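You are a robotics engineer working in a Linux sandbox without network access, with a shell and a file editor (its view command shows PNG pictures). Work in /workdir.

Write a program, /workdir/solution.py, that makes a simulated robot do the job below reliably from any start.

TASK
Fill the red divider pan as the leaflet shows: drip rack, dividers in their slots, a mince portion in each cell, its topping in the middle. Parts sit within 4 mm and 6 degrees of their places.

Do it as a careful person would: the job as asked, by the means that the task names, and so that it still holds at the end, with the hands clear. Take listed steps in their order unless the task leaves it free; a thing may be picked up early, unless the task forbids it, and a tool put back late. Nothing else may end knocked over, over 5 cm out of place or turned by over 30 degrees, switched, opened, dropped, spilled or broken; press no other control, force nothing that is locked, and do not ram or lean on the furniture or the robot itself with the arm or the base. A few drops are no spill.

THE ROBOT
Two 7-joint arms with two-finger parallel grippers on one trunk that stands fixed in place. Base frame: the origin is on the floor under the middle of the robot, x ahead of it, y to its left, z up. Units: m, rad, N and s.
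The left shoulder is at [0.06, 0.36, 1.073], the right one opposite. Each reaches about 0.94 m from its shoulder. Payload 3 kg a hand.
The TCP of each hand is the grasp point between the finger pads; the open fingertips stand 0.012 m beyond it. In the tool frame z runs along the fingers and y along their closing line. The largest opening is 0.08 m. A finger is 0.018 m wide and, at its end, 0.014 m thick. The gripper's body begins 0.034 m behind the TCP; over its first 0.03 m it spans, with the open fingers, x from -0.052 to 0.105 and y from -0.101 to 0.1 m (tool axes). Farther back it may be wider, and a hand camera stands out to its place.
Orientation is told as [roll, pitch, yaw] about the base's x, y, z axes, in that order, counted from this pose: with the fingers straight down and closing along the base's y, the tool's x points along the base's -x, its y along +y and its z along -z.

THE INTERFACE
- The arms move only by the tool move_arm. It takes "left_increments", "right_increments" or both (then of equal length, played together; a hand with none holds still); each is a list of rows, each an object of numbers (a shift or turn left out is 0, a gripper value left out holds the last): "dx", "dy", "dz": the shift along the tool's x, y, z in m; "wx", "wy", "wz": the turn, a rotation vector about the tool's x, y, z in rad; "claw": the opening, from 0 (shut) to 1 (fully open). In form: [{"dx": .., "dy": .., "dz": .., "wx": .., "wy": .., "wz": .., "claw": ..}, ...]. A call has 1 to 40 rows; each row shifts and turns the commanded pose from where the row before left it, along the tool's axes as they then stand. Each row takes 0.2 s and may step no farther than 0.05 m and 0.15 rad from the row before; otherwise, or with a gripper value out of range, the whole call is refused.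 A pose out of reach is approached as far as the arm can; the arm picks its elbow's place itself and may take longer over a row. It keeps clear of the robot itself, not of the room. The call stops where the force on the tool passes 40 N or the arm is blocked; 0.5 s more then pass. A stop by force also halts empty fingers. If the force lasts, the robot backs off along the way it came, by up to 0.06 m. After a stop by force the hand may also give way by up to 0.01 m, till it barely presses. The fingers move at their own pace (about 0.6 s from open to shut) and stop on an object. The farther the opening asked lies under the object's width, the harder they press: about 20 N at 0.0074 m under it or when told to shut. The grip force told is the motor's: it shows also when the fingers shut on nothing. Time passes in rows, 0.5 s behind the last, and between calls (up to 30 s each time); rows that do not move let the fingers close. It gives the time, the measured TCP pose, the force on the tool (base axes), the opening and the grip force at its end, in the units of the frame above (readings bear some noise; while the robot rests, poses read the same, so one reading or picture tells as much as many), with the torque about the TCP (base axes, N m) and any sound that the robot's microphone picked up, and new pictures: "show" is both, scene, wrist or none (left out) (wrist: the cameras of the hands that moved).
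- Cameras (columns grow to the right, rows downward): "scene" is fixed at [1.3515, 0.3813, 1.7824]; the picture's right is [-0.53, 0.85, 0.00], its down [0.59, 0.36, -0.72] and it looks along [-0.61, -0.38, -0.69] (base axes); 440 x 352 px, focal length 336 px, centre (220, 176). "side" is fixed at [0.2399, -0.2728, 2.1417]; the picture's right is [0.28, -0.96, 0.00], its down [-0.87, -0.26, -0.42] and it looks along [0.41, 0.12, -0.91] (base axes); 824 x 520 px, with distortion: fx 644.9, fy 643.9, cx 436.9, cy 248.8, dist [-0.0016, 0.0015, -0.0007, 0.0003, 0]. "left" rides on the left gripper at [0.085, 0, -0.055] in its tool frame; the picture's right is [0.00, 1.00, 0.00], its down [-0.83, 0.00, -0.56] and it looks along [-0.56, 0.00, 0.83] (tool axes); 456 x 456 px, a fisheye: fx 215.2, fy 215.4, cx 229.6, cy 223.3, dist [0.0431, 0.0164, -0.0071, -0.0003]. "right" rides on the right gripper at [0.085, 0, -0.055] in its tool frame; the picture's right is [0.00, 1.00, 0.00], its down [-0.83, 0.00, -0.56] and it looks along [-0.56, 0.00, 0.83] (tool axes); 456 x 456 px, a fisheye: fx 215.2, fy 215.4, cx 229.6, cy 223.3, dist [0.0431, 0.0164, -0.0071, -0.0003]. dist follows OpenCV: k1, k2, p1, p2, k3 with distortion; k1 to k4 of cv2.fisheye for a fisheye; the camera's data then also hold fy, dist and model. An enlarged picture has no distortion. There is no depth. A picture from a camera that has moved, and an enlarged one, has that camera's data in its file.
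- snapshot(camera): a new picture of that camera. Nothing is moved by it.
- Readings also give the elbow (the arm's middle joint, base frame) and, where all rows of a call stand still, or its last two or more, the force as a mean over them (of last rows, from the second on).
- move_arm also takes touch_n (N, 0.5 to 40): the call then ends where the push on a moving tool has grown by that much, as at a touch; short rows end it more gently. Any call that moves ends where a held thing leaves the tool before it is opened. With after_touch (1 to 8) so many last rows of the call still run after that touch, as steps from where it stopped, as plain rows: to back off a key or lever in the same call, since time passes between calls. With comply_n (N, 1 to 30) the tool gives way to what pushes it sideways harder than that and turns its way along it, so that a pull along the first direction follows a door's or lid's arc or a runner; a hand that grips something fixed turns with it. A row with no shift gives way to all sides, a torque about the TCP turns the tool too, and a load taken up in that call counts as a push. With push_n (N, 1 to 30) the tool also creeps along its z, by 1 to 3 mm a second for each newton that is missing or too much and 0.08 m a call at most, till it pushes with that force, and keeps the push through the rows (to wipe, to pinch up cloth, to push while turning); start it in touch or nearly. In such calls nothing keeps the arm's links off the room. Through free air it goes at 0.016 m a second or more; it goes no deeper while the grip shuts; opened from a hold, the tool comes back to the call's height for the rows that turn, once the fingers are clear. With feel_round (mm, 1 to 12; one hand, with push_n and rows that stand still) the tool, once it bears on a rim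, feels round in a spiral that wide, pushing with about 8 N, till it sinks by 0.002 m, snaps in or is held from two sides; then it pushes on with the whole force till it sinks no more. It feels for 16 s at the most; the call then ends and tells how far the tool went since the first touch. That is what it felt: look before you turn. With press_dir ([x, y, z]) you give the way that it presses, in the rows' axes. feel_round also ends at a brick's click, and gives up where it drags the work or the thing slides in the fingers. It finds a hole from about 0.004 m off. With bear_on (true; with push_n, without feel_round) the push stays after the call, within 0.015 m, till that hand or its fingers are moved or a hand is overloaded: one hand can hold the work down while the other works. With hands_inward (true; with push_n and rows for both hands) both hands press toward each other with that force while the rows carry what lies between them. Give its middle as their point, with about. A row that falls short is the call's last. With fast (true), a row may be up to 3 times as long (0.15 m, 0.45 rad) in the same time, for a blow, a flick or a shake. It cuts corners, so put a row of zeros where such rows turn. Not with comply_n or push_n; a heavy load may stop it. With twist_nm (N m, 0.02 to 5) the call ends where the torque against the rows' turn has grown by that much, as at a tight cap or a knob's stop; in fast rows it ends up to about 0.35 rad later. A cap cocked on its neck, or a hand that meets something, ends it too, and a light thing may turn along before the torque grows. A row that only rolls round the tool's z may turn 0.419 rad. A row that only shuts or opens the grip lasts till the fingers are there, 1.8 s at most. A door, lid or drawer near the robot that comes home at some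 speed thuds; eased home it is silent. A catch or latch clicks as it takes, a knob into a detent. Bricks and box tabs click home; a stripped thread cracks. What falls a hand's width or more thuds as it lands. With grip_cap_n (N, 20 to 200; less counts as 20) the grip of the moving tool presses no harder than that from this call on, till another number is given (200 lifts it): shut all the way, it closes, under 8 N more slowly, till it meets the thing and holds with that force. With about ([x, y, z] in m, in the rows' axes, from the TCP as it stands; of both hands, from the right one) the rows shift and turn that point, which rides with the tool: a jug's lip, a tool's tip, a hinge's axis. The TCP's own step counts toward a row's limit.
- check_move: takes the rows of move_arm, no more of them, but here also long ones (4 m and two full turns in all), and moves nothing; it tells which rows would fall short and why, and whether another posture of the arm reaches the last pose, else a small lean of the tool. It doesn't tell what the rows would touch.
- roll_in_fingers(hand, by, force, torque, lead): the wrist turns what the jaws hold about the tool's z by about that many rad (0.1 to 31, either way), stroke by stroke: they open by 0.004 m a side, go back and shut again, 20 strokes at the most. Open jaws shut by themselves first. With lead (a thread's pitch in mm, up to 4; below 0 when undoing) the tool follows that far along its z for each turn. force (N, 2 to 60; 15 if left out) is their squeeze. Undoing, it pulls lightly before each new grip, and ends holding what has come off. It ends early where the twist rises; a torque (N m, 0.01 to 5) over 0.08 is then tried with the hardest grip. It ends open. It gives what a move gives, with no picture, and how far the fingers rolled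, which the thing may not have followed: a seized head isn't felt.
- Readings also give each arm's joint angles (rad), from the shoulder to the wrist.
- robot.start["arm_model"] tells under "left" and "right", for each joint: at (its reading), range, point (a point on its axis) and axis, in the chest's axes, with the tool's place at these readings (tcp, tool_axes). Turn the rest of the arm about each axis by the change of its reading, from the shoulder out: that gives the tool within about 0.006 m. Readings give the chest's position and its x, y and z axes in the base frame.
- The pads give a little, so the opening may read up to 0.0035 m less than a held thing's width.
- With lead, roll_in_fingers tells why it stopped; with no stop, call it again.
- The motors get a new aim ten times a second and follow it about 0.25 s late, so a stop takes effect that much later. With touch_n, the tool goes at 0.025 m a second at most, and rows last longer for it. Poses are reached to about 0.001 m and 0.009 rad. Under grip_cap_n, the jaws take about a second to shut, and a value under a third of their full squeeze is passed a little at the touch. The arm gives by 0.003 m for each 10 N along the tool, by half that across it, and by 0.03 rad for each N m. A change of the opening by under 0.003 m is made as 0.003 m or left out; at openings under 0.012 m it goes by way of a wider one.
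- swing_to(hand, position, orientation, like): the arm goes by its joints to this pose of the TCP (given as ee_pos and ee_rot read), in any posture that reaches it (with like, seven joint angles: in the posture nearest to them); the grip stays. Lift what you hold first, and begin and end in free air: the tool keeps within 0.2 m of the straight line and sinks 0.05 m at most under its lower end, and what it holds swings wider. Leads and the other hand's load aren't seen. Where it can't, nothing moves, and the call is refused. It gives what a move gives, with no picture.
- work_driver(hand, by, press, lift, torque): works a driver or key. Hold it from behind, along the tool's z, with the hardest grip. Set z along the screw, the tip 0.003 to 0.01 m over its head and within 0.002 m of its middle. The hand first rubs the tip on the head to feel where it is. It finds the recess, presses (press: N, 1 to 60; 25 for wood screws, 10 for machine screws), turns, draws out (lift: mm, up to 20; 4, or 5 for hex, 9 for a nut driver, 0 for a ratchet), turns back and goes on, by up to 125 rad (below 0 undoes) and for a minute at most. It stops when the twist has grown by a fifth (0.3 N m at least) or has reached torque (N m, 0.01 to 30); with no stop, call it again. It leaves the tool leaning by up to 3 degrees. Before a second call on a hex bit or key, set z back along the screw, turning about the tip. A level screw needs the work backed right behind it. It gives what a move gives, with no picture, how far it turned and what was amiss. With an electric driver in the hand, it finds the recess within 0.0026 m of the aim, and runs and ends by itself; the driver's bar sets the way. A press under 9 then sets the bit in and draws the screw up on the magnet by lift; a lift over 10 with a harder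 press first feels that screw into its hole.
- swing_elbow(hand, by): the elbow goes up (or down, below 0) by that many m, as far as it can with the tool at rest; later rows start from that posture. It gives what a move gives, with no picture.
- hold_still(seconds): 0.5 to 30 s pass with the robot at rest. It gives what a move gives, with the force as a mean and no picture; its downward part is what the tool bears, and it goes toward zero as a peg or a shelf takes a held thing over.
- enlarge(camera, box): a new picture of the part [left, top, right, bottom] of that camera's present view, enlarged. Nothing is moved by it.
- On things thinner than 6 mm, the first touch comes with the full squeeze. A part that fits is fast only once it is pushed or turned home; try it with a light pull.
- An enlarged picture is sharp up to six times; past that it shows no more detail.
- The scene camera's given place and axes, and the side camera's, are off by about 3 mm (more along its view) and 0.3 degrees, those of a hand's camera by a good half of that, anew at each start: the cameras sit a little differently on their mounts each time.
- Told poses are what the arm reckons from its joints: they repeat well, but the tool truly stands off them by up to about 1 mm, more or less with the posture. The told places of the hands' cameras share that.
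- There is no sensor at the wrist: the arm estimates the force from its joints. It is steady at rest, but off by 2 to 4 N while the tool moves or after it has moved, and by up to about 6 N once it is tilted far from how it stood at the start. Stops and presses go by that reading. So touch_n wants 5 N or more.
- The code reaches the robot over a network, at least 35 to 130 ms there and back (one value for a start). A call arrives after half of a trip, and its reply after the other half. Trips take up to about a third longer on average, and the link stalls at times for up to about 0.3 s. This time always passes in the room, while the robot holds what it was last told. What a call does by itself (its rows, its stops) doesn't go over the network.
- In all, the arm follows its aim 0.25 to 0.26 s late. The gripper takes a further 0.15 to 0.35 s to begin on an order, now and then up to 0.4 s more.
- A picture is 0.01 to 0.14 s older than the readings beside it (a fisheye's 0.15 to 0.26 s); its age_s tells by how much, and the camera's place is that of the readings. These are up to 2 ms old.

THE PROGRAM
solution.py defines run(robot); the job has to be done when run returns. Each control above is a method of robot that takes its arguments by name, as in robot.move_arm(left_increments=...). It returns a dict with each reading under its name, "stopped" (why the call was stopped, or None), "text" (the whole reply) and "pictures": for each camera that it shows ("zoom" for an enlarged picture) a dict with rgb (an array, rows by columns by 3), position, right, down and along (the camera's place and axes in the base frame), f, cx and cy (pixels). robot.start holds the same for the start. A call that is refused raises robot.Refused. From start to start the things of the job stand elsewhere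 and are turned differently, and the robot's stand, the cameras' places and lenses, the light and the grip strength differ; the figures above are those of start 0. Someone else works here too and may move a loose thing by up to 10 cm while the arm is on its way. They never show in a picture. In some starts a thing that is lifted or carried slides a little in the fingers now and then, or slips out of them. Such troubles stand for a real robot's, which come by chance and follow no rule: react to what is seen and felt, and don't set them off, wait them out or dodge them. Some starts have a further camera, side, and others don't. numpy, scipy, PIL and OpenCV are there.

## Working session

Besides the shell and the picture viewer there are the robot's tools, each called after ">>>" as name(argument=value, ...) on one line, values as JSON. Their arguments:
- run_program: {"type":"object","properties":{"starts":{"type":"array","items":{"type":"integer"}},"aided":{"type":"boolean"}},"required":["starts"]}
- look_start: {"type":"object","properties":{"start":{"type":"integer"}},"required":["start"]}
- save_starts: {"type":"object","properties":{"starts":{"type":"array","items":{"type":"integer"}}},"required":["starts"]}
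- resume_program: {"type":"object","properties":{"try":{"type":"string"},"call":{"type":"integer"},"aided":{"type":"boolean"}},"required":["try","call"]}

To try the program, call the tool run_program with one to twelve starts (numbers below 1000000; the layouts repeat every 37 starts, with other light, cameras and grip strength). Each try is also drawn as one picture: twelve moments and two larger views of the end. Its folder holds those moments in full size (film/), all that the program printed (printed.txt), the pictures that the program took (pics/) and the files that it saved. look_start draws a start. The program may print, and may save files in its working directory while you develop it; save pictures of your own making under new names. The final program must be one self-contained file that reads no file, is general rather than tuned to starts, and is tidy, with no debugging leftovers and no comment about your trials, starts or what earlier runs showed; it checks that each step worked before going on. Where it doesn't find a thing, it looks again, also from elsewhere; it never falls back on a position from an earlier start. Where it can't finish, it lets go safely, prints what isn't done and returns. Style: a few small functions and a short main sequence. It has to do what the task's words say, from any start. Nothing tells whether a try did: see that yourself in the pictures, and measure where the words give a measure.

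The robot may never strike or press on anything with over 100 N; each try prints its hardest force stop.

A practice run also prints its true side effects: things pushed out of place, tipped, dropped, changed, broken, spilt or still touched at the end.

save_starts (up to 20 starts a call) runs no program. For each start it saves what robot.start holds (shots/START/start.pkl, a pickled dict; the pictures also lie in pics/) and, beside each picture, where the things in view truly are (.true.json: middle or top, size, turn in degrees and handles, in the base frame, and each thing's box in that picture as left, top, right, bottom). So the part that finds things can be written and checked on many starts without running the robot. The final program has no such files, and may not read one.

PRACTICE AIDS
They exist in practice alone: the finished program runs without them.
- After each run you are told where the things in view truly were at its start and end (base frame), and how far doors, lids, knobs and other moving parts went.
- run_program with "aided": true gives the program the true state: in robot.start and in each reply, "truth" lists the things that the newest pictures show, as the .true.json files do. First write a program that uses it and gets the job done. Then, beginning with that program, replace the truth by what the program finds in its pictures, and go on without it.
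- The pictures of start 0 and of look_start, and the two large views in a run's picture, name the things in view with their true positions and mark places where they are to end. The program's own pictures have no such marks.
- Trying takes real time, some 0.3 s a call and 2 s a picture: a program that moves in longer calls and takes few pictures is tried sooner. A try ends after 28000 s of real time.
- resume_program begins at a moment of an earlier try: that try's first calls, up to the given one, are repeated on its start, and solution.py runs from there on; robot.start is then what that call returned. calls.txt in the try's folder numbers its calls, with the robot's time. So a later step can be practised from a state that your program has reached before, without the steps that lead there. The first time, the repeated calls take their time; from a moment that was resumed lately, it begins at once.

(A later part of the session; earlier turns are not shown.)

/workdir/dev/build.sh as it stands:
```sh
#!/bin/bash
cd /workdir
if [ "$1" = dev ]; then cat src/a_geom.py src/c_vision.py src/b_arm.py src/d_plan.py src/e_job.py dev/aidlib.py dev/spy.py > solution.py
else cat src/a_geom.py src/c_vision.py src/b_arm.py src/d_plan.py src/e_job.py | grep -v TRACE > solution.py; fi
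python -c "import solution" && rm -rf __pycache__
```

```bash
cd /workdir; cat src/e_job.py; cat dev/vt.py
```

```text
# ---------------------------------------------------------------- the job

Step = namedtuple("Step", "kind along height")  # where a part belongs, along the pan and above its underside
STEPS = ([Step("rack", 0.0, 0.004)] + [Step("divider", along, 0.0125) for along in (0.0545, 0.0, -0.0545)]
         + [Step("mince", along, 0.013) for along in CELLS]
         + [Step(kind, along, 0.0548) for kind, along in zip(TOPPINGS, CELLS)])
SEEN = 0.42  # how well an outline has to fit for the thing to count as seen


class Kitchen:
    def __init__(self, robot):
        self.arms = [Arm(robot, "left", 1), Arm(robot, "right", -1)]
        self.busy = self.arms[0]
        self.board = self.pan = None
        self.loose, self.placed = [], {}

    def others(self, thing=None):
        return [other for other in (self.pan, *self.loose, *self.placed.values()) if other not in (None, thing)]

    def relief(self, without=None):
        return Relief(self.board, self.others(without))

    # -------- getting about

    def park(self, arm):
        home = frame(0.42, 0.4 * arm.side, 1.2)
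        if apart(arm.pose, home) > 0.02:
            arm.move(raised(arm.pose, max(BOARD + 0.17 - arm.pose[2, 3], 0)), home)

    def travel(self, arm, pose, height=0.15, **options):
        """Go up, across and down to the pose, with the other arm out of the way."""
        self.park(self.arms[arm is self.arms[0]])
        self.busy = arm
        if apart(pose, arm.pose) < 0.03 and abs(arm.twist(pose) - arm.twist(arm.pose)) < 0.3:
            return arm.move(pose, **options)
        return arm.move(*(raised(end, max(BOARD + height - end[2, 3], 0)) for end in (arm.pose, pose)), pose, **options)

    def look_down(self, place, height, holder=None):
        """A picture from as nearly above the place as an arm can get."""
        options = []
        for arm, yaw in product([holder] if holder else self.arms, np.arange(8) * np.pi / 4):
            wanted = frame(*place[:2], BOARD + height, yaw=yaw) @ frame(0.04)
            pose = arm.within_reach(wanted)
            cost = apart(pose, wanted) + 0.03 * (arm is not self.busy) + 0.012 * abs(arm.twist(pose) - arm.twist(arm.pose))
            options.append((cost + (abs(arm.twist(pose)) > 2.2), arm, pose))
        _, arm, pose = min(options, key=lambda option: option[0])
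        self.travel(arm, pose, 0.19, gap=None if holder else 0.08)
        return arm.look()

    # -------- finding things

    def fit(self, thing, pose, views, slack, reach):
        others = self.others(thing)
        alike = [other for other in others if other.kind == thing.kind == "mince"]
        return fit(OUTLINES[thing.kind], pose, views, slack, reach, others, alike)

    def measure(self, thing, views, reach=0.005):
        """Set a loose thing's pose right by the pictures; how well it then fits them."""
        tries = [(thing.pose, SLACK.get(thing.kind, (4, 4, 3, 5, 5, 3)), 0)]
        if GRIPS[thing.kind].force:
            tries += [(pose, (8, 8, 0.7, 0.5, 0.5, 8) if pose[2, 2] > 0.999 else (8, 8, 2, 3, 3, 8), 0.08)
                      for pose in rests(thing.kind, thing.pose, self.board)]
        fits = [(*self.fit(thing, pose, views, slack, reach), bonus) for pose, slack, bonus in tries]
        thing.pose, quality, _ = max(fits, key=lambda result: result[1] + result[2])
        return quality

    def search(self, kind, views, middle, half, count=1):
        """Add to the loose things up to so many of this kind that lie within half of the middle."""
        rated = []
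        for likeness, pose in spot(kind, views, middle, half)[:2 * count + 4]:
            thing = Thing(kind, pose)
            if not any(other.holds(thing.middle()) for other in self.others() if other.kind != "rack"):
                quality = self.measure(thing, nearest(views, pose), 0.008)
                astray = np.maximum(abs(apply(inv(self.board), thing.middle()[None])[0, :2]) - BOARD_HALF - 0.03, 0)
                rated.append((likeness * quality - norm(astray), quality, thing))
        found = []
        for rating, quality, thing in sorted(rated, key=lambda entry: -entry[0]):
            if rating > 0.06 and quality > SEEN and not any(other.holds(thing.middle()) for other in found):
                found.append(thing)
        self.loose += found[:count]
        return found[:count]

    def locate_pan(self, views):
        """Find the pan, where it was or elsewhere; what lies in it moves along. True if it is seen."""
        inside = list(self.placed.values())
        pose, quality = fit(OUTLINES["pan"], self.pan.pose, views, SLACK["pan"], 0.006, inside) if self.pan else (None, 0)
        if quality < 0.5:
            fits = [fit(OUTLINES["pan"], pose, nearest(views, pose), SLACK["pan"], 0.008)
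                    for _, pose in spot("pan", views, self.board[:2, 3], BOARD_HALF + 0.08)[:3]]
            pose, quality = max(fits + [(pose, quality)], key=lambda result: result[1])
        if quality > SEEN:
            self.set_pan(pose)
        return quality > SEEN

    def set_pan(self, pose):
        if self.pan is None:
            self.pan = Thing("pan", pose if pose[1, 1] > 0 else pose @ frame(yaw=np.pi))
        x, y, _, _, _, yaw = unframe(pose)
        before = unframe(self.pan.pose)[5]
        pose = frame(x, y, BOARD, yaw=before + wrapped(yaw - before, np.pi))
        for thing in self.placed.values():
            thing.pose = pose @ inv(self.pan.pose) @ thing.pose
        self.pan.pose = pose

    def find_board(self):
        """True once the board shows in the hands' pictures, taken from other places if need be."""
        views = [arm.view() for arm in self.arms]
        for x in (0.55, 0.7, None):
            found = spot("board", views, (0.65, 0.1), (0.35, 0.7))
            if found and found[0][0] > 0.3:
                self.board = found[0][1]
                return True
            views += [self.look_down((x, y), 0.3) for y in (0.4, -0.2) if x]
        return False

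    def survey(self, sideways=0.0):
        """Look over the whole board and note where the pan and all parts that aren't yet in it are."""
        places = sorted((0.32, 0.11, -0.11, -0.32), key=lambda y: -y * self.busy.side)
        views = [self.look_down((self.board @ frame(sideways, y + sideways))[:2, 3], 0.25) for y in places]
        for _, pose in spot("board", views, self.board[:2, 3], BOARD_HALF + 0.1)[:1]:
            x, y, *_, yaw = unframe(fit(OUTLINES["board"], pose, views, (10, 10, 1, 0.2, 0.2, 2), 0.008)[0])
            self.board = frame(x, y, BOARD, yaw=yaw)
        self.loose = []
        if not self.locate_pan(views):
            return
        for x, y in HOLDERS:
            divider = Thing("divider", self.board @ frame(x, y, yaw=np.pi / 2))
            if self.missing("divider") and self.measure(divider, nearest(views, divider.pose), 0.003) > SEEN:
                self.loose.append(divider)
        for kind in ("rack", "mince", "green pepper", "orange pepper", "egg", "onion"):
            if self.missing(kind):
                self.search(kind, views, self.board[:2, 3], BOARD_HALF + 0.13, self.missing(kind))

    def missing(self, kind):
        return sum(step.kind == kind for step in STEPS) - sum(thing.kind == kind for thing in self.others())

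    # -------- taking and putting

    def goal(self, step):
        """Where a part is to be let go. Mince has to pass the rack's handles; a topping follows its mince half way."""
        x, y = 0, step.along
        if step.kind == "mince":
            y = np.clip(y, *self.offset(STEPS[0])[1] + np.array([-0.0803, 0.0803]))
        if step.kind in TOPPINGS:
            x, y = (x, y) + self.offset(Step("mince", y, 0.013))[:2] / 2
        return self.pan.pose @ frame(x, y, step.height)

    def offset(self, step):
        """How a placed part is shifted and turned from its place."""
        place, thing = self.pan.pose @ frame(0, step.along, step.height), self.placed[step]
        *_, roll, pitch, yaw = unframe(inv(place) @ thing.pose)
        shift = (thing.middle() - Thing(step.kind, place).middle()) @ place[:3, :3]
        return np.r_[shift, roll, pitch, 0 if step.kind in TOPPINGS else wrapped(yaw, np.pi)]

    def approach(self, thing, goal, rough):
        """Bring the open hand over the thing till a close look bears out where it is. Gives arm, hold and grip."""
        arms = self.arms
        for _ in range(4):
            relief = self.relief(thing)
            cost, poses, gaps = ways_to_take(arms, thing.kind, thing.pose, relief, rough)
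            cost = cost + ways_to_put(arms, thing.kind, goal, relief)[0]
            best = np.unravel_index(cost.argmin(), cost.shape)
            if cost[best] > 100:
                break
            arm, grip, before = arms[best[0]], poses[best], thing.pose
            self.travel(arm, raised(grip, 0.045), gap=gaps[best])
            if self.measure(thing, [arm.look()]) < SEEN:
                break
            if apart(thing.pose, before) < 0.007 and thing.pose[:3, 2] @ before[:3, 2] > 0.99:
                variant = max(before @ turns(thing.kind), key=lambda pose: np.trace(inv(grip) @ pose @ holds(thing.kind)[best[1]]))
                return arm, inv(variant) @ grip, thing.pose @ inv(before) @ grip
        return None

    def take(self, thing, goal, rough):
        """Grip the thing and lift it a little. Gives the arm and its hold, or None."""
        arm, hold, grip = self.approach(thing, goal, rough) or (None, None, None)
        if arm is None:
            return None
        gap, up = arm.gap, frame(*thing.pose[:3, 2] * 0.02) @ grip
        arm.move(raised(up, arm.pose[2, 3] - up[2, 3]), up)
        if arm.move(grip, touch_n=7) or apart(arm.pose, grip) < 0.003:
            arm.pinch(thing.kind)
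            if arm.has(thing.kind) and arm.gap < GRIPS[thing.kind].width + (0.012 if rough else 0.004):
                for _ in range(3):
                    if arm.move(up) or not arm.has(thing.kind):
                        break
                if arm.has(thing.kind):
                    return arm, hold
        self.let_go(arm, gap)
        return None

    def let_go(self, arm, gap):
        arm.fingers(gap)
        arm.move(raised(arm.pose, 0.012), touch_n=8)
        arm.move(raised(arm.pose, 0.04))

    def put(self, arm, thing, hold, step, stopover=None):
        """Carry the thing to its place, or to the stopover, and let it go there. False if it is lost on the way."""
        kind, relief = thing.kind, self.relief(thing)
        inward = np.sign(step.along) * -0.004 if stopover is None and abs(step.along) > 0.07 else 0

        def release():
            goal = self.goal(step) if stopover is None else stopover
            rolls = (0,) if stopover is None else (0, 0.2, -0.2)
            return ways_to_put([arm], kind, goal, relief, hold[None], rolls)[1][0, 0]

        def shift(x, y):
            return self.pan.pose @ frame(x, y) @ inv(self.pan.pose)

        for attempt in range(5):
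            aim = release()
            detours = [shift(x, 0) for x in ((0, 0.115, -0.115) if stopover is None and not attempt else (0,))]
            arrived = arm.move(*carriage(arm, kind, hold, shift(0, inward) @ aim, relief, detours))
            if arrived and arm.has(kind):
                view = arm.look()
                hold = self.measure_held(arm, thing, hold, view)
                if stopover is None and not self.check_pan(arm, thing, view, attempt):
                    relief = self.relief(thing)
                elif norm((release() - aim)[:2, 3]) < 0.005:
                    break
            if not arm.has(kind):
                self.let_go(arm, GRIPS[kind].width + 0.008)
                return False
        aim = release()
        self.lower(arm, kind, aim, shift(0, inward) @ aim, (aim @ inv(hold))[2, 3])
        held = arm.has(kind)
        self.let_go(arm, arm.gap + 0.009)
        return held

    def lower(self, arm, kind, aim, beside, underside):
        """Come down beside the aim, where that is clear of the rack's handle, then go over to it."""
        arm.move(raised(beside, arm.pose[2, 3] - beside[2, 3]))
        clear = max(BOARD + 0.064 - underside, 0) if kind == "mince" else 0
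        way = [raised(beside, clear), raised(aim, clear), aim] if apart(aim, beside) > MM else [aim]
        for pose in way:
            arm.move(pose, touch_n=6)

    def measure_held(self, arm, thing, hold, view):
        """The hold as the picture shows it, since things slide in the fingers."""
        thing.pose = arm.pose @ inv(hold)
        if thing.kind != "divider":
            slack = {"rack": (2, 1, 3, 2, 2, 1), "mince": (2, 0.7, 4, 2, 3, 2)}.get(thing.kind, (1.5, 0.5, 2, 1, 3, 0.01))
            pose, quality = self.fit(thing, thing.pose, [view], slack, 0.004)
            thing.pose = pose if quality > SEEN else thing.pose
        return inv(thing.pose) @ arm.pose

    def check_pan(self, arm, thing, view, attempt):
        """True if the pan is about where it was; else it is looked for from higher up."""
        pose, quality = self.fit(self.pan, self.pan.pose, [view], (2, 2, 1, 0.2, 0.2, 1), 0.003)
        if quality > SEEN and apart(pose, self.pan.pose) < 0.004 and thing.kind not in TOPPINGS:
            self.set_pan(pose)
        elif quality < SEEN and attempt < 2:
            self.locate_pan([self.look_down(self.pan.pose[:2, 3], 0.22, arm)])
            return False
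        return True

    def inspect(self, steps):
        """Look into the pan and note which of these parts are in it, and how they lie."""
        views = [self.look_down(self.pan.pose[:2, 3], 0.205)]
        if not self.locate_pan(views):
            return
        for step in steps:
            thing = self.placed.get(step) or Thing(step.kind, self.goal(step))
            thing.pose, quality = self.fit(thing, thing.pose, views, PLACED_SLACK.get(step.kind, (4, 4, 1, 2, 2, 0.01)), 0.004)
            self.placed.pop(step, None)
            if quality > SEEN:
                self.placed[step] = thing

    def sits(self, step):
        return step in self.placed and norm(self.offset(step)[:2]) < 0.0037 and norm(self.offset(step)[3:]) < 0.1

    def fill(self, step):
        """Bring a part to its place, with new looks and new tries if it is moved, lost or lands badly."""
        for attempt in range(7):
            if step in self.placed and (self.sits(step) or step.kind == "mince" or attempt > 3):
                break
            if step in self.placed:
                self.loose.append(self.placed.pop(step))
            routes = [(*route(self.arms, step.kind, thing.pose, self.goal(step), self.relief(thing)), thing)
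                      for thing in self.loose if thing.kind == step.kind]
            cost, stopover, thing = min(routes, default=(np.inf, None, None),
                                        key=lambda option: option[0] + 20 * apart(option[2].pose, self.pan.pose))
            taken = cost < 100 and self.take(thing, self.goal(step) if stopover is None else stopover, stopover is not None)
            if taken and self.put(taken[0], thing, taken[1], step, stopover) and stopover is not None:
                thing.pose = stopover
                continue
            if taken:
                self.loose.remove(thing)
                self.inspect([step])
            if step not in self.placed:
                self.survey(0.03 * (attempt % 3 - 1) * bool(attempt))
        return step in self.placed


SLACK = {"pan": (8, 8, 1, 0.2, 0.2, 4), "rack": (8, 8, 5, 3, 3, 4), "divider": (1.5, 3, 1, 0.3, 0.3, 2)}
PLACED_SLACK = {"rack": (3, 3, 3, 2, 2, 2), "divider": (1, 3, 2, 0.3, 1, 2), "mince": (4, 3, 1, 1, 1, 3)}


def nearest(views, pose):
    return sorted(views, key=lambda view: norm(view.eye - pose[:3, 3]))[:2]


def run(robot):
    kitchen = Kitchen(robot)
    if kitchen.find_board():
        for sideways in (0, -0.04, 0.04):
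            kitchen.survey(sideways)
            if kitchen.pan and not any(kitchen.missing(step.kind) for step in STEPS):
                break
        if kitchen.pan:
            all(kitchen.fill(step) for step in STEPS)
    for arm in kitchen.arms:
        kitchen.park(arm)
    for step in STEPS:
        if not kitchen.sits(step):
            print("Not done:", step)
import sys,time; sys.path.insert(0,'/workdir/dev')
import numpy as np
np.set_printoptions(precision=2,suppress=True,linewidth=200)
from logs import *
for f in ('src/a_geom.py','src/b_arm.py','src/c_vision.py','src/d_plan.py','src/e_job.py','dev/aidlib.py'): exec(open('/workdir/'+f).read())
RUNS=['011_start0','011_start1','011_start3']+['012_start%d'%s for s in (2,4,7,9,12,14,15,17,21,27,31,36)]
def mkview(e,shift=None):
    v=View(e['pic'],e['pose'],e['gap'])
    if shift is not None: v.eye=v.eye+e['pose'][:3,:3]@shift
    return v
def truths(e): return [Thing(NAMES[t['name']],true_pose(t,e['board'])) for t in e['truth'] if t['name'] in NAMES]
def draw(view,n=1,sc=3,pad=25,size=None,text='',gamma=.75):
    tr=[t for t in TRACE if t[0] is view][-n:]
    if not tr: return np.zeros((50,50,3),np.uint8)
    uv=np.vstack([view.project(t[1]) for t in tr]); lo=np.maximum(uv.min(0)-pad,0).astype(int); hi=np.minimum(uv.max(0)+pad,455).astype(int)
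    if size:
        c=(lo+hi)//2; h=max(hi-lo)//2; lo=np.maximum(c-h,0); hi=np.minimum(c+h,455); sc=size/max(hi-lo)
    im=cv2.resize(view.lens['rgb'][lo[1]:hi[1],lo[0]:hi[0]],None,fx=sc,fy=sc,interpolation=cv2.INTER_CUBIC); im=(255*(im/255.)**gamma).astype(np.uint8)
    for t in tr:
        a=(view.project(t[1])+.5-lo)*sc; b=(view.project(t[1]+t[2]*t[3][:,None])+.5-lo)*sc
        for p,q,c in zip(a,b,t[4]):
            cv2.circle(im,tuple(np.int32(p)),1,(0,255,255) if c>.3 else (0,90,255) if c>.08 else (255,0,255),-1)
            if c>.08: cv2.line(im,tuple(np.int32(p)),tuple(np.int32(q)),(255,255,255),1)
    return tag(im,text)
def err(P,Q,kind):
    o=unframe(inv(Q)@P); o[5]=0 if kind in TOPPINGS else wrapped(o[5],np.pi)
    c=np.array([[0,0,HEIGHT.get(kind,.011)/2]])
    return np.r_[(apply(inv(Q)@P,c)-c)[0]/MM,np.degrees(o[3:])]
import common
def startview(s,arm):
    st=common.start(s); P=frame(*st[arm+'_ee_pos']); P[:3,:3]=Rotation.from_euler('xyz',st[arm+'_ee_rot']).as_matrix()
    return View(st['pictures'][arm],P,st[arm+'_finger_gap'])
def calib(v):
    keep=v.fingers; v.fingers=v.fingers[4:]
    P,q=fit(FINGERS,v.hand,[v],(2,2,2,.01,.01,.01),.003); v.fingers=keep
    return -(inv(v.hand)@P)[:3,3],q
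def load(r):
    L=log(r); sh={}
    if 'shift' in L[0]: return L
    for arm in ('left','right'):
        vs=[startview(int(r[9:]),arm)]+[mkview(e) for e in L if e['arm']==arm and e['label']=='survey'][:2]
        sh[arm]=np.median([calib(v)[0] for v in vs],0)
    for e in L: e['shift']=sh[e['arm']]
    return L
def V(e): return mkview(e,e['shift'])
def nearest(e,kind,P=None):
    c=[t for t in truths(e) if t.kind==kind]
    return min(c,key=lambda t:0 if P is None else norm(t.pose[:3,3]-P[:3,3])) if c else None
```

```bash
cd /workdir; dev/build.sh dev; cat dev/aidlib.py | head -60; cat dev/logs.py
```

```text
NAMES = {'red divider pan': 'pan', 'drip rack': 'rack', 'pan divider': 'divider', 'mince portion': 'mince', 'onion slice': 'onion',
         'green pepper ring': 'green pepper', 'boiled egg slice': 'egg', 'orange pepper ring': 'orange pepper'}
HEIGHT = dict(pan=.062, rack=.084, divider=.049, mince=.042)


def true_pose(t, board):
    kind = NAMES[t['name']]
    yaw = np.radians(t['yaw']) + (0 if kind == 'divider' else np.pi / 2)
    e = (inv(board) @ [*t['centre'], 1])[:2]
    out = np.array([np.sign(e[0]), 0]) if abs(e[0]) - .11 > abs(e[1]) - .42 else np.array([0, np.sign(e[1])])
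    if kind == 'rack':
        out = np.array([-np.sin(yaw), np.cos(yaw)]); out *= np.sign(out[1])
    tilt = np.radians(t['tilt']) * np.array([-out[1], out[0]])
    return frame(*t['centre'], *tilt, wrapped(yaw, np.pi)) @ frame(z=-HEIGHT.get(kind, .011) / 2)


def true_board(T):
    b = [t for t in T if t['name'] == 'long yellow board']
    if b:
        return frame(*b[0]['centre'][:2], BOARD, yaw=np.radians(b[0]['yaw'] + 90))
    dv = sorted([t['centre'] for t in T if t['name'] == 'pan divider'])
    return frame(dv[0][0] + .085, dv[0][1] - .29, BOARD)
import pickle,glob,cv2,numpy as np
def log(run):
    f=glob.glob(f'/workdir/runs/{run}/log.pk?')[0]
    if f.endswith('l'): L=pickle.load(open(f,'rb'))
    else:
        L=[]; h=open(f,'rb')
        while h.peek(1): L.append(pickle.load(h))
    for e in L:
        e['pic']['rgb']=cv2.imdecode(e['pic']['rgb'],1)
    return L
def sheet(ims,cols,out='/workdir/out/a.png',sc=1):
    ims=[cv2.resize(np.ascontiguousarray(i),None,fx=sc,fy=sc,interpolation=cv2.INTER_CUBIC if sc>1 else cv2.INTER_AREA) for i in ims]
    h,w=max(i.shape[0] for i in ims),max(i.shape[1] for i in ims)
    ims=[np.pad(i,((0,h-i.shape[0]),(0,w-i.shape[1]),(0,0))) for i in ims]
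    while len(ims)%cols: ims.append(np.zeros_like(ims[0]))
    cv2.imwrite(out,np.vstack([np.hstack(ims[i:i+cols]) for i in range(0,len(ims),cols)])[:,:,::-1])
def tag(im,t):
    im=im.copy(); cv2.putText(im,t,(3,14),0,.45,(255,255,0),1); return im
if __name__=='__main__':
    import sys
    L=log(sys.argv[1])
    if len(sys.argv)==2: print(' '.join(f"{i}:{e['label']}-{(e['kind'] or '')[:3]}" for i,e in enumerate(L)))
    else: sheet([tag(L[int(i)]['pic']['rgb'][30:380],f"{i} {L[int(i)]['label']} {L[int(i)]['kind']}") for i in sys.argv[2:]],4)
```

>>> run_program(starts=[0,5], aided=true)

```text
start 0: the program ran to its end; ended at 675 s after 282 calls; force stops 0; side effects: none; picture: runs/014_start0/film.png
truly, at the start (base frame, m): red divider pan middle [0.74, 0.135, 0.953], turned -90.0 degrees; drip rack middle [0.765, 0.41, 0.964], turned -90.0 degrees; pan divider middle [0.673, 0.465, 0.946], turned -90.0 degrees; pan divider middle [0.673, 0.33, 0.946], turned -90.0 degrees; pan divider middle [0.63, 0.4, 0.946], turned -90.0 degrees; mince portion middle [0.765, -0.052, 0.943], turned -88.0 degrees; onion slice middle [0.685, -0.214, 0.927], turned -7.0 degrees; mince portion middle [0.765, -0.128, 0.943], turned -93.0 degrees; green pepper ring middle [0.632, 0.203, 0.927], turned 77.0 degrees; mince portion middle [0.647, -0.112, 0.943], turned 96.0 degrees; boiled egg slice middle [0.627, -0.318, 0.924], turned -17.0 degrees; mince portion middle [0.765, -0.28, 0.943], turned -91.0 degrees; orange pepper ring middle [0.632, 0.104, 0.927], turned 108.0 degrees; long yellow board middle [0.715, 0.11, 0.922], turned -90.0 degrees
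truly, at the end (base frame, m): red divider pan middle [0.741, 0.135, 0.953], turned -90.0 degrees; drip rack middle [0.741, 0.135, 0.968], turned -90.0 degrees; pan divider middle [0.74, 0.081, 0.959], turned 0.0 degrees; pan divider middle [0.741, 0.189, 0.959], turned 0.0 degrees; pan divider middle [0.742, 0.135, 0.959], turned 0.0 degrees; mince portion middle [0.735, 0.052, 0.956], turned 92.0 degrees; onion slice middle [0.739, 0.217, 0.982], turned -52.0 degrees; mince portion middle [0.74, 0.163, 0.956], turned -91.0 degrees; green pepper ring middle [0.74, 0.164, 0.982], turned 153.0 degrees; mince portion middle [0.743, 0.219, 0.956], turned -90.0 degrees; boiled egg slice middle [0.739, 0.106, 0.982], turned 118.0 degrees; mince portion middle [0.741, 0.107, 0.956], turned -91.0 degrees; orange pepper ring middle [0.741, 0.053, 0.982], turned 32.0 degrees; trivet middle [0.675, -0.48, 0.919], turned -85.0 degrees
truly, parts that move: oven door turns from 0 (shut) to 88 (open) degrees: 0 at the start, 0 to 0 on the way, 0 at the end; top drawer slides from 0 (shut) to 475 (open) mm: 0 at the start, 0 to 0 on the way, 0 at the end

start 5: the program ran to its end; ended at 619 s after 277 calls; force stops 0; side effects: none; picture: runs/014_start5/film.png
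truly, at the start (base frame, m): red divider pan middle [0.74, 0.185, 0.953], turned -90.0 degrees; drip rack middle [0.765, 0.46, 0.964], turned -90.0 degrees; pan divider middle [0.673, 0.515, 0.946], turned -90.0 degrees; pan divider middle [0.673, 0.38, 0.946], turned -90.0 degrees; pan divider middle [0.63, 0.45, 0.946], turned -90.0 degrees; mince portion middle [0.765, -0.002, 0.943], turned -88.0 degrees; onion slice middle [0.594, -0.173, 0.923], turned 32.0 degrees; mince portion middle [0.765, -0.078, 0.943], turned -93.0 degrees; green pepper ring middle [0.643, 0.116, 0.927], turned 155.0 degrees; mince portion middle [0.765, -0.154, 0.943], turned -89.0 degrees; boiled egg slice middle [0.638, -0.241, 0.927], turned -5.0 degrees; mince portion middle [0.765, -0.23, 0.943], turned -91.0 degrees; orange pepper ring middle [0.629, -0.058, 0.927], turned 16.0 degrees; long yellow board middle [0.715, 0.16, 0.922], turned -90.0 degrees; trivet middle [0.675, -0.43, 0.919], turned -85.0 degrees
truly, at the end (base frame, m): red divider pan middle [0.741, 0.185, 0.953], turned -90.0 degrees; drip rack middle [0.742, 0.183, 0.968], turned -89.0 degrees; pan divider middle [0.741, 0.13, 0.959], turned 1.0 degrees; pan divider middle [0.74, 0.239, 0.959], turned 0.0 degrees; pan divider middle [0.742, 0.184, 0.959], turned 0.0 degrees; mince portion middle [0.743, 0.104, 0.956], turned -89.0 degrees; onion slice middle [0.74, 0.267, 0.982], turned 89.0 degrees; mince portion middle [0.741, 0.157, 0.956], turned 91.0 degrees; green pepper ring middle [0.741, 0.212, 0.982], turned 80.0 degrees; mince portion middle [0.743, 0.266, 0.956], turned -89.0 degrees; boiled egg slice middle [0.742, 0.155, 0.982], turned -38.0 degrees; mince portion middle [0.74, 0.211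, 0.956], turned 90.0 degrees; orange pepper ring middle [0.743, 0.102, 0.982], turned 2.0 degrees; trivet middle [0.675, -0.43, 0.919], turned -85.0 degrees
truly, parts that move: top drawer slides from 0 (shut) to 475 (open) mm: 0 at the start, 0 to 0 on the way, 0 at the end
```

```bash
cd /workdir; for s in 0 5; do echo == $s; cat runs/014_start$s/notes.txt runs/014_start$s/printed.txt; done
```

```text
== 0
28 SURVEY 5 missing []
66 pre 6 rack 0.8 err[-0.1, -1.5, -0.3] tilt 0/0 yaw -0.1
70 pinch left 8.0 20.2 lean [0.0, -10.0, 0.0]
77 held 7 [-0.0, -1.0, 0.0] [-0.0, 0.0, -0.0] err[-0.8, -1.7, -0.4] tilt 0/0 yaw -0.3
89 PUT 8 rack 0 [0.4, 0.0, -0.6] [1.0, 0.0, 0.0] true [1.0, 0.0, 0.0] 0
96 pre 9 divider 0.68 err[-0.5, -0.7, 0.4] tilt 0/0 yaw 0.2
100 pinch left 1.8 20.0 lean [-0.0, 0.0, -90.0]
107 held 10 [0.0, 0.0, -0.0] [0.0, -0.0, 0.0] err[-1.1, -1.0, 0.4] tilt 0/0 yaw -0.4
118 PUT 11 divider 54 [-0.2, 0.3, -0.2] [0.0, 0.0, 0.0] true [1.0, -0.5, 0.0] 0
125 pre 12 divider 0.73 err[-0.5, 0.3, 0.6] tilt 0/0 yaw 0.2
129 pinch left 1.8 20.3 lean [-0.0, -0.0, -90.0]
136 held 13 [-0.0, 0.0, 0.0] [0.0, 0.0, 0.0] err[-0.6, -0.7, -0.9] tilt 0/0 yaw -0.1
141 STOP row 2 (left hand): the force on the tool changed by as much as w [740.1, 133.9, 982.3] 1.8 20.0
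148 PUT 14 divider 0 [-0.1, 0.2, -0.1] [0.0, 0.0, 0.0] true [1.0, 0.0, 0.0] 0
155 pre 15 divider 0.72 err[-0.6, 0.4, 0.4] tilt 0/0 yaw -0.1
159 pinch left 1.8 20.0 lean [0.0, -0.0, -90.0]
166 held 16 [0.0, 0.0, -0.0] [0.0, 0.0, 0.0] err[-1.6, -0.3, 0.3] tilt 0/0 yaw 0.2
178 PUT 17 divider -54 [-0.0, 0.6, 0.0] [-0.0, 0.0, -0.0] true [-1.0, 0.5, 0.0] 0
185 pre 18 mince 0.75 err[-0.3, -0.8, 0.4] tilt 0/0 yaw -0.5
196 pinch left 45.8 5.7 lean [0.0, 0.0, 6.0]
204 held 19 [0.0, 0.3, -1.1] [2.0, -0.0, -1.0] err[-0.3, -1.3, -0.4] tilt 2/0 yaw -0.7
221 PUT 20 mince 82 [1.0, 3.1, -0.4] [-0.0, 0.0, 1.0] true [2.0, 1.5, 0.0] 0
233 pre 21 mince 0.87 err[-0.5, -1.1, 0.4] tilt 0/0 yaw -0.7
244 pinch left 45.8 5.2 lean [-2.0, -30.0, -4.0]
251 held 22 [1.7, 0.0, -1.5] [0.0, 0.0, 1.0] err[1.3, -0.8, -0.6] tilt 0/1 yaw -0.3
251 PAN True [2.93, 1.83] err[-0.1, -0.4, 0.0] tilt 0/0 yaw -0.2
262 PUT 23 mince 28 [-0.3, 1.5, -0.6] [1.0, -0.0, -1.0] true [-1.0, 0.5, 0.0] 0
272 pre 24 mince 0.86 err[0.2, -0.5, -0.1] tilt 0/0 yaw -0.7
280 pinch right 46.2 3.6 lean [-1.0, -19.0, -2.0]
287 held 25 [0.5, -0.2, -0.5] [0.0, 0.0, 1.0] err[1.0, -0.2, -0.7] tilt 0/1 yaw 0.7
305 PUT 26 mince -28 [1.2, -1.2, 0.4] [0.0, 0.0, -0.0] true [0.0, -0.5, 0.0] 0
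319 pre 27 mince 0.58 err[2.9, -0.5, 0.9] tilt 0/0 yaw 0.3
324 pinch right 51.4 19.1 lean [-0.0, 0.0, 148.0]
331 held 28 [-0.0, -0.0, -0.0] [-0.0, 0.0, -0.0] err[2.1, 3.2, 2.4] tilt 0/1 yaw 24.9
338 RELAY mince
348 pre 29 mince 0.48 err[2.3, -1.7, 0.3] tilt 0/0 yaw 6.6
353 pinch left 47.3 6.9 lean [9.0, -3.0, -110.0]
360 held 30 [-0.8, 1.0, 3.4] [-0.0, 3.0, -5.0] err[-0.0, -2.2, 3.4] tilt 3/0 yaw 0.6
372 PUT 31 mince -82 [2.5, -0.2, 0.6] [0.0, 1.0, 2.0] true [-6.0, -0.5, 0.0] 0
379 pre 32 onion 0.84 err[-4.9, 1.8, -6.2] tilt 9/0 yaw 0.0
407 SURVEY 36 missing []
427 pre 37 onion 0.85 err[-5.7, 1.0, -6.5] tilt 10/0 yaw 0.0
454 SURVEY 41 missing []
477 pre 42 onion 0.85 err[-0.5, -2.0, 0.1] tilt 0/0 yaw 0.0
481 pinch left 39.2 2.0 lean [-14.0, -14.0, -45.0]
490 held 43 [0.3, -0.1, 1.9] [0.0, -1.0, 0.0] err[-0.6, -2.4, 0.4] tilt 1/1 yaw 0.0
502 BAD 44 onion 82 [0.8, 3.7, -0.2] [0.0, -0.0, 0.0] true [0.0, 2.5, -0.3] 0
507 pre 45 onion 0.62 err[-1.0, -2.8, -0.3] tilt 0/0 yaw 0.0
512 pinch left 39.2 2.5 lean [-0.0, -1.0, -90.0]
516 held 46 [-0.2, -0.0, 2.4] [-0.0, -6.0, -0.0] err[-0.1, -0.5, 3.1] tilt 6/24 yaw 0.0
528 PUT 47 onion 82 [-0.6, 0.3, -0.3] [0.0, -0.0, 0.0] true [-2.0, -0.5, -0.3] 0
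535 pre 48 green pepper 0.05 err[-26.1, 44.9, 0.5] tilt 0/0 yaw 0.0
561 SURVEY 52 missing []
578 pre 53 green pepper 0.81 err[-2.6, -1.8, 0.3] tilt 0/0 yaw 0.0
582 pinch left 38.8 1.8 lean [7.0, -29.0, -165.0]
590 held 54 [-0.9, -0.2, -2.3] [-0.0, 0.0, -0.0] err[-1.0, -2.1, -2.0] tilt 0/0 yaw 0.0
599 PUT 55 green pepper 28 [0.1, 2.9, -0.3] [0.0, 0.0, 0.0] true [-1.0, 1.5, -0.3] 0
610 pre 56 egg 0.65 err[0.8, 2.3, 0.5] tilt 27/27 yaw 0.0
615 pinch right 39.5 3.4 lean [-2.0, -8.0, -76.0]
624 held 57 [0.6, -0.4, 3.2] [-0.0, -7.0, -0.0] err[0.3, -1.4, 1.7] tilt 7/2 yaw 0.0
640 PUT 58 egg -28 [-1.2, -2.2, 0.5] [-0.0, -0.0, 0.0] true [-2.0, -1.5, -0.3] 0
646 pre 59 orange pepper 0.67 err[-0.7, -1.2, 0.3] tilt 0/0 yaw 0.0
651 pinch left 39.2 2.6 lean [-2.0, -10.0, -15.0]
658 held 60 [0.5, -0.2, -0.3] [-0.0, 1.0, -0.0] err[-0.2, -2.2, 0.6] tilt 1/0 yaw 0.0
670 PUT 61 orange pepper -82 [1.0, 1.3, 0.1] [-0.0, -0.0, 0.0] true [0.0, 0.5, -0.3] 0
675 cpu 85.43 236
== 5
26 SURVEY 5 missing []
26    onion err[-0.2, 0.2, -7.6] tilt 0/24 yaw 0.0
61 pre 6 rack 0.9 err[0.8, 0.1, 0.3] tilt 0/0 yaw 0.2
65 pinch left 7.8 22.0 lean [0.0, 0.0, 0.0]
72 held 7 [-1.3, -0.7, 0.3] [-1.0, -0.0, 0.0] err[-0.1, -0.2, 0.9] tilt 1/1 yaw 0.3
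77 STOP row 2 (left hand): the force on the tool changed by as much as w [743.2, 76.2, 1003.5] 7.8 22.2
84 PUT 8 rack 0 [0.5, -1.4, 0.1] [1.0, -1.0, 0.0] true [1.0, -1.0, 0.0] 0
91 pre 9 divider 0.84 err[1.4, 0.4, 0.2] tilt 0/0 yaw 0.4
95 pinch left 1.9 21.8 lean [0.0, 0.0, -90.0]
102 held 10 [0.0, 0.0, -0.0] [-0.0, 0.0, 0.0] err[-0.5, 0.6, -1.4] tilt 0/0 yaw -0.0
104 STOP row 1 (left hand): the force on the tool changed by as much as w [741.1, 239.4, 1025.1] 1.9 22.5
111 PUT 11 divider 54 [-0.3, 0.9, -0.3] [0.0, 0.0, 0.0] true [0.0, 0.5, 0.0] 0
118 pre 12 divider 0.85 err[1.2, 0.6, 0.3] tilt 0/0 yaw 0.1
122 pinch left 1.9 21.7 lean [-0.0, 0.0, -90.0]
130 held 13 [0.0, 0.0, 0.0] [-0.0, -0.0, -0.0] err[0.3, -0.1, 0.1] tilt 0/0 yaw -0.2
140 PUT 14 divider 0 [0.3, -0.3, 0.1] [0.0, -0.0, 0.0] true [1.0, -1.0, 0.0] 0
147 pre 15 divider 0.85 err[0.9, 1.1, 0.2] tilt 0/0 yaw 0.1
151 pinch left 1.9 21.8 lean [0.0, -0.0, -89.0]
158 held 16 [-0.0, -0.0, 0.0] [-0.0, 0.0, 0.0] err[-0.4, -0.1, -0.2] tilt 0/1 yaw 0.0
161 STOP row 1 (left hand): the force on the tool changed by as much as w [741.8, 130.4, 1026.2] 1.9 22.3
167 PUT 17 divider -54 [0.0, -0.2, 0.1] [-0.0, -0.0, 0.0] true [0.0, 0.5, 0.0] 0
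175 pre 18 mince 0.08 err[48.8, -20.8, -0.0] tilt 0/0 yaw -0.4
201 SURVEY 22 missing []
201    onion err[-0.8, 0.2, -7.6] tilt 0/24 yaw 0.0
223 pre 23 mince 0.73 err[1.5, -1.1, 1.0] tilt 0/0 yaw -2.2
228 pinch left 46.2 3.7 lean [-1.0, -40.0, -2.0]
235 held 24 [0.6, -0.3, -2.1] [0.0, -0.0, 1.0] err[1.5, 0.4, -0.9] tilt 1/3 yaw 0.6
247 PUT 25 mince 82 [0.4, -0.1, 0.8] [-0.0, -1.0, 0.0] true [2.0, -0.5, 0.0] 0
260 pre 26 mince 0.86 err[-0.8, 0.3, 0.8] tilt 0/0 yaw 0.0
268 pinch right 46.1 3.7 lean [0.0, 0.0, -1.0]
274 held 27 [1.7, -0.6, 1.3] [0.0, 0.0, 0.0] err[0.3, 1.0, 0.8] tilt 0/0 yaw -0.1
281 RELAY mince
294 pre 28 mince 0.86 err[1.5, -0.4, 1.5] tilt 0/0 yaw -0.3
301 pinch left 46.1 3.5 lean [-0.0, 0.0, -90.0]
309 held 29 [0.7, -0.6, -2.2] [1.0, -2.0, 0.0] err[0.8, -0.8, -0.4] tilt 2/1 yaw 0.9
312 STOP row 2 (left hand): the force on the tool changed by as much as w [743.3, 213.6, 997.6] 46.1 3.4
319 PUT 30 mince 28 [1.7, 0.4, -0.9] [0.0, 0.0, 0.0] true [-1.0, -1.5, 0.0] 0
331 pre 31 mince 0.84 err[-1.0, 1.0, 0.4] tilt 0/0 yaw -0.1
336 pinch right 48.6 10.6 lean [0.0, -0.0, 15.0]
342 held 32 [5.1, 0.1, 0.6] [1.0, 1.0, 9.0] err[0.6, 0.9, 1.5] tilt 2/1 yaw -1.2
346 held 33 [0.0, 0.5, 0.0] [0.0, 0.0, 1.0] err[1.1, 1.1, 1.3] tilt 1/1 yaw -0.2
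348 STOP row 1 (right hand): the force on the tool changed by as much as  [636.6, 15.5, 959.7] 47.7 7.9
352 RELAY mince
363 pre 34 mince 0.86 err[1.6, -0.8, 1.4] tilt 0/0 yaw -0.1
371 pinch left 46.1 3.9 lean [0.0, 0.0, -90.0]
379 held 35 [0.3, -0.4, -1.2] [1.0, -1.0, -0.0] err[1.5, -1.0, -0.3] tilt 2/0 yaw 0.1
388 PUT 36 mince -28 [1.9, -0.4, -0.1] [1.0, 0.0, 2.0] true [0.0, -0.5, 0.0] 0
394 pre 37 mince 0.82 err[0.4, -0.7, 1.2] tilt 0/0 yaw -0.9
399 pinch left 48.0 8.3 lean [-5.0, -8.0, -34.0]
406 held 38 [-0.0, -0.0, 0.0] [-0.0, 0.0, 0.0] err[-0.3, -0.7, 7.4] tilt 0/11 yaw 34.2
408 STOP row 1 (left hand): the force on the tool changed by as much as w [638.0, 21.0, 966.1] 46.1 3.9
411 RELAY mince
416 pre 39 mince 0.26 err[-1.5, -2.5, 0.1] tilt 0/0 yaw 26.2
443 SURVEY 43 missing []
464 pre 44 mince 0.79 err[1.6, -1.2, 0.4] tilt 0/0 yaw 1.9
472 pinch left 46.1 3.7 lean [0.0, 0.0, -123.0]
480 held 45 [-0.3, -0.8, 0.9] [0.0, 1.0, -2.0] err[0.4, -0.9, 1.0] tilt 1/0 yaw -1.1
493 PUT 46 mince -82 [1.3, 0.8, 1.6] [0.0, -1.0, 0.0] true [2.0, 1.5, 0.0] 0
502 pre 47 onion 0.73 err[1.5, -0.7, 0.1] tilt 24/24 yaw 0.0
507 pinch left 39.2 2.7 lean [-5.0, -16.0, -150.0]
516 held 48 [1.0, 0.5, 1.4] [0.0, 0.0, 0.0] err[0.3, -0.2, 1.0] tilt 0/2 yaw 0.0
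528 PUT 49 onion 82 [0.2, 0.2, -0.1] [-0.0, -0.0, 0.0] true [-1.0, -0.5, -0.3] 0
536 pre 50 green pepper 0.89 err[0.8, -0.1, 0.6] tilt 0/0 yaw 0.0
540 pinch left 39.0 2.7 lean [0.0, -10.0, 0.0]
548 held 51 [0.8, 0.6, 0.4] [-0.0, 0.0, 0.0] err[1.0, -0.3, 0.3] tilt 0/1 yaw 0.0
557 PUT 52 green pepper 28 [0.1, 0.7, -0.5] [0.0, -0.0, 0.0] true [0.0, -0.5, -0.3] 0
564 pre 53 egg 0.75 err[1.0, -0.0, 1.0] tilt 0/0 yaw 0.0
569 pinch left 39.7 4.4 lean [-13.0, -15.0, -42.0]
576 held 54 [0.1, 0.4, 1.1] [-0.0, -0.0, 0.0] err[1.1, -0.1, 1.0] tilt 0/0 yaw 0.0
586 PUT 55 egg -28 [1.1, -1.7, 0.3] [-1.0, 0.0, 0.0] true [1.0, -2.5, -0.3] 0
592 pre 56 orange pepper 0.75 err[0.9, -0.2, 0.5] tilt 0/0 yaw 0.0
596 STOP row 5 (left hand): the held thing left the tool; the commanded p [630.5, -58.2, 937.0] 37.1 18.7
596 pinch left 37.1 18.7 lean [-0.0, 0.0, -75.0]
602 held 57 [0.6, 0.5, -1.1] [0.0, 0.0, 0.0] err[1.2, -0.8, -0.3] tilt 1/1 yaw 0.0
615 PUT 58 orange pepper -82 [1.0, 1.0, 0.0] [0.0, -0.0, 0.0] true [2.0, -0.5, -0.3] 0
619 cpu 84.86 224
```

View /workdir/runs/014_start0/film.png

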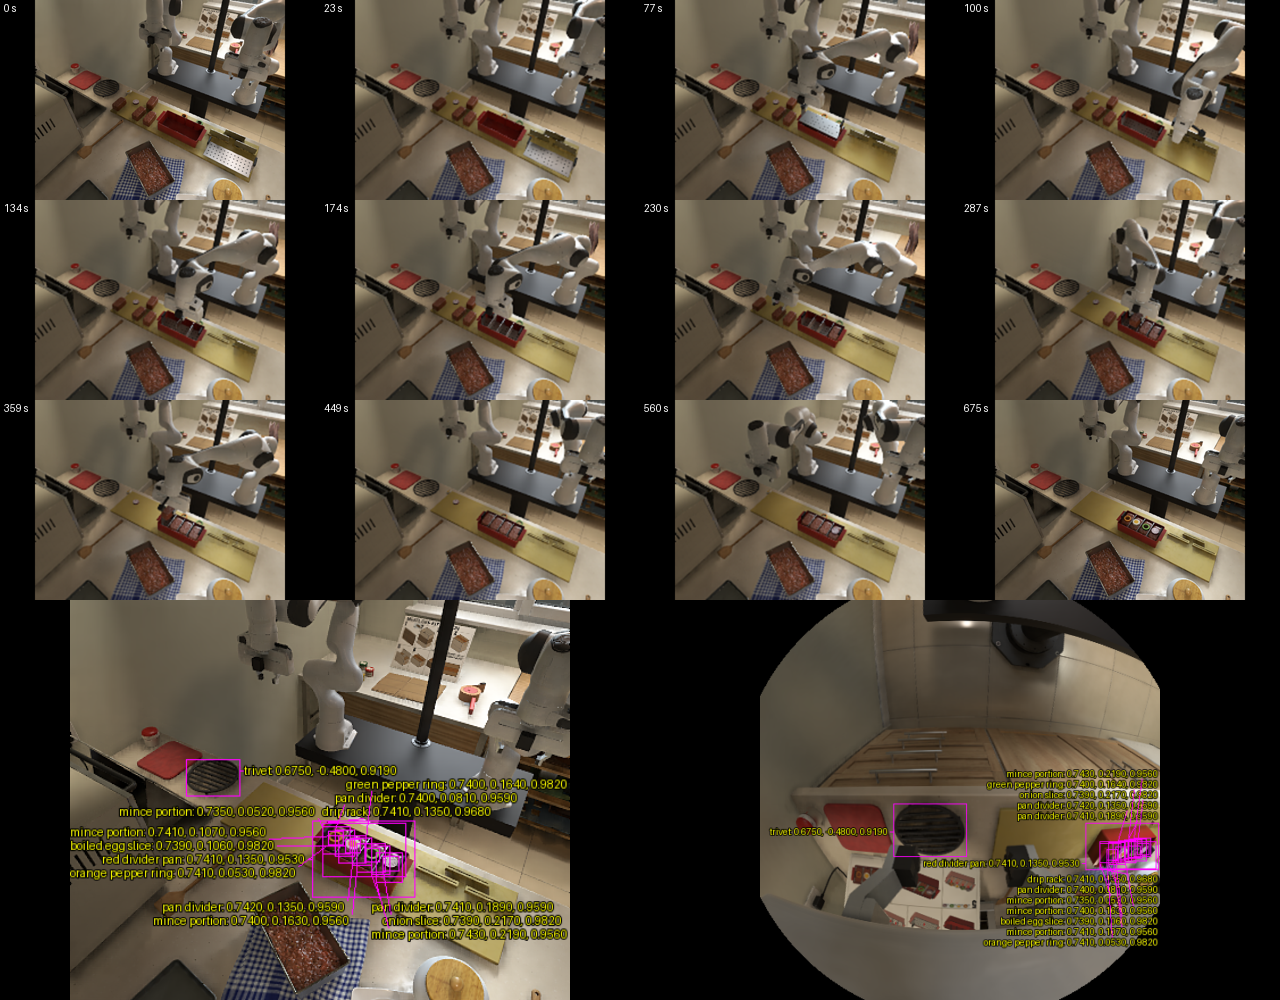

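```bash
cd /workdir; python dev/logs.py 014_start0 27 28 29 30 31 32 44 46; grep -n "" runs/014_start5/calls.txt | sed -n '255,268p' | cut -c1-260
```

```text
255:255 580.0 s move_arm
256:256 581.1 s move_arm
257:257 582.1 s move_arm
258:258 584.2 s move_arm
259:259 585.8 s move_arm
260:260 590.3 s move_arm
261:261 592.1 s move_arm
262:262 593.4 s move_arm
263:263 594.8 s move_arm
264:264 596.2 s move_arm
265:265 597.1 s move_arm
266:266 600.6 s move_arm
267:267 602.3 s move_arm
268:268 603.8 s move_arm
```

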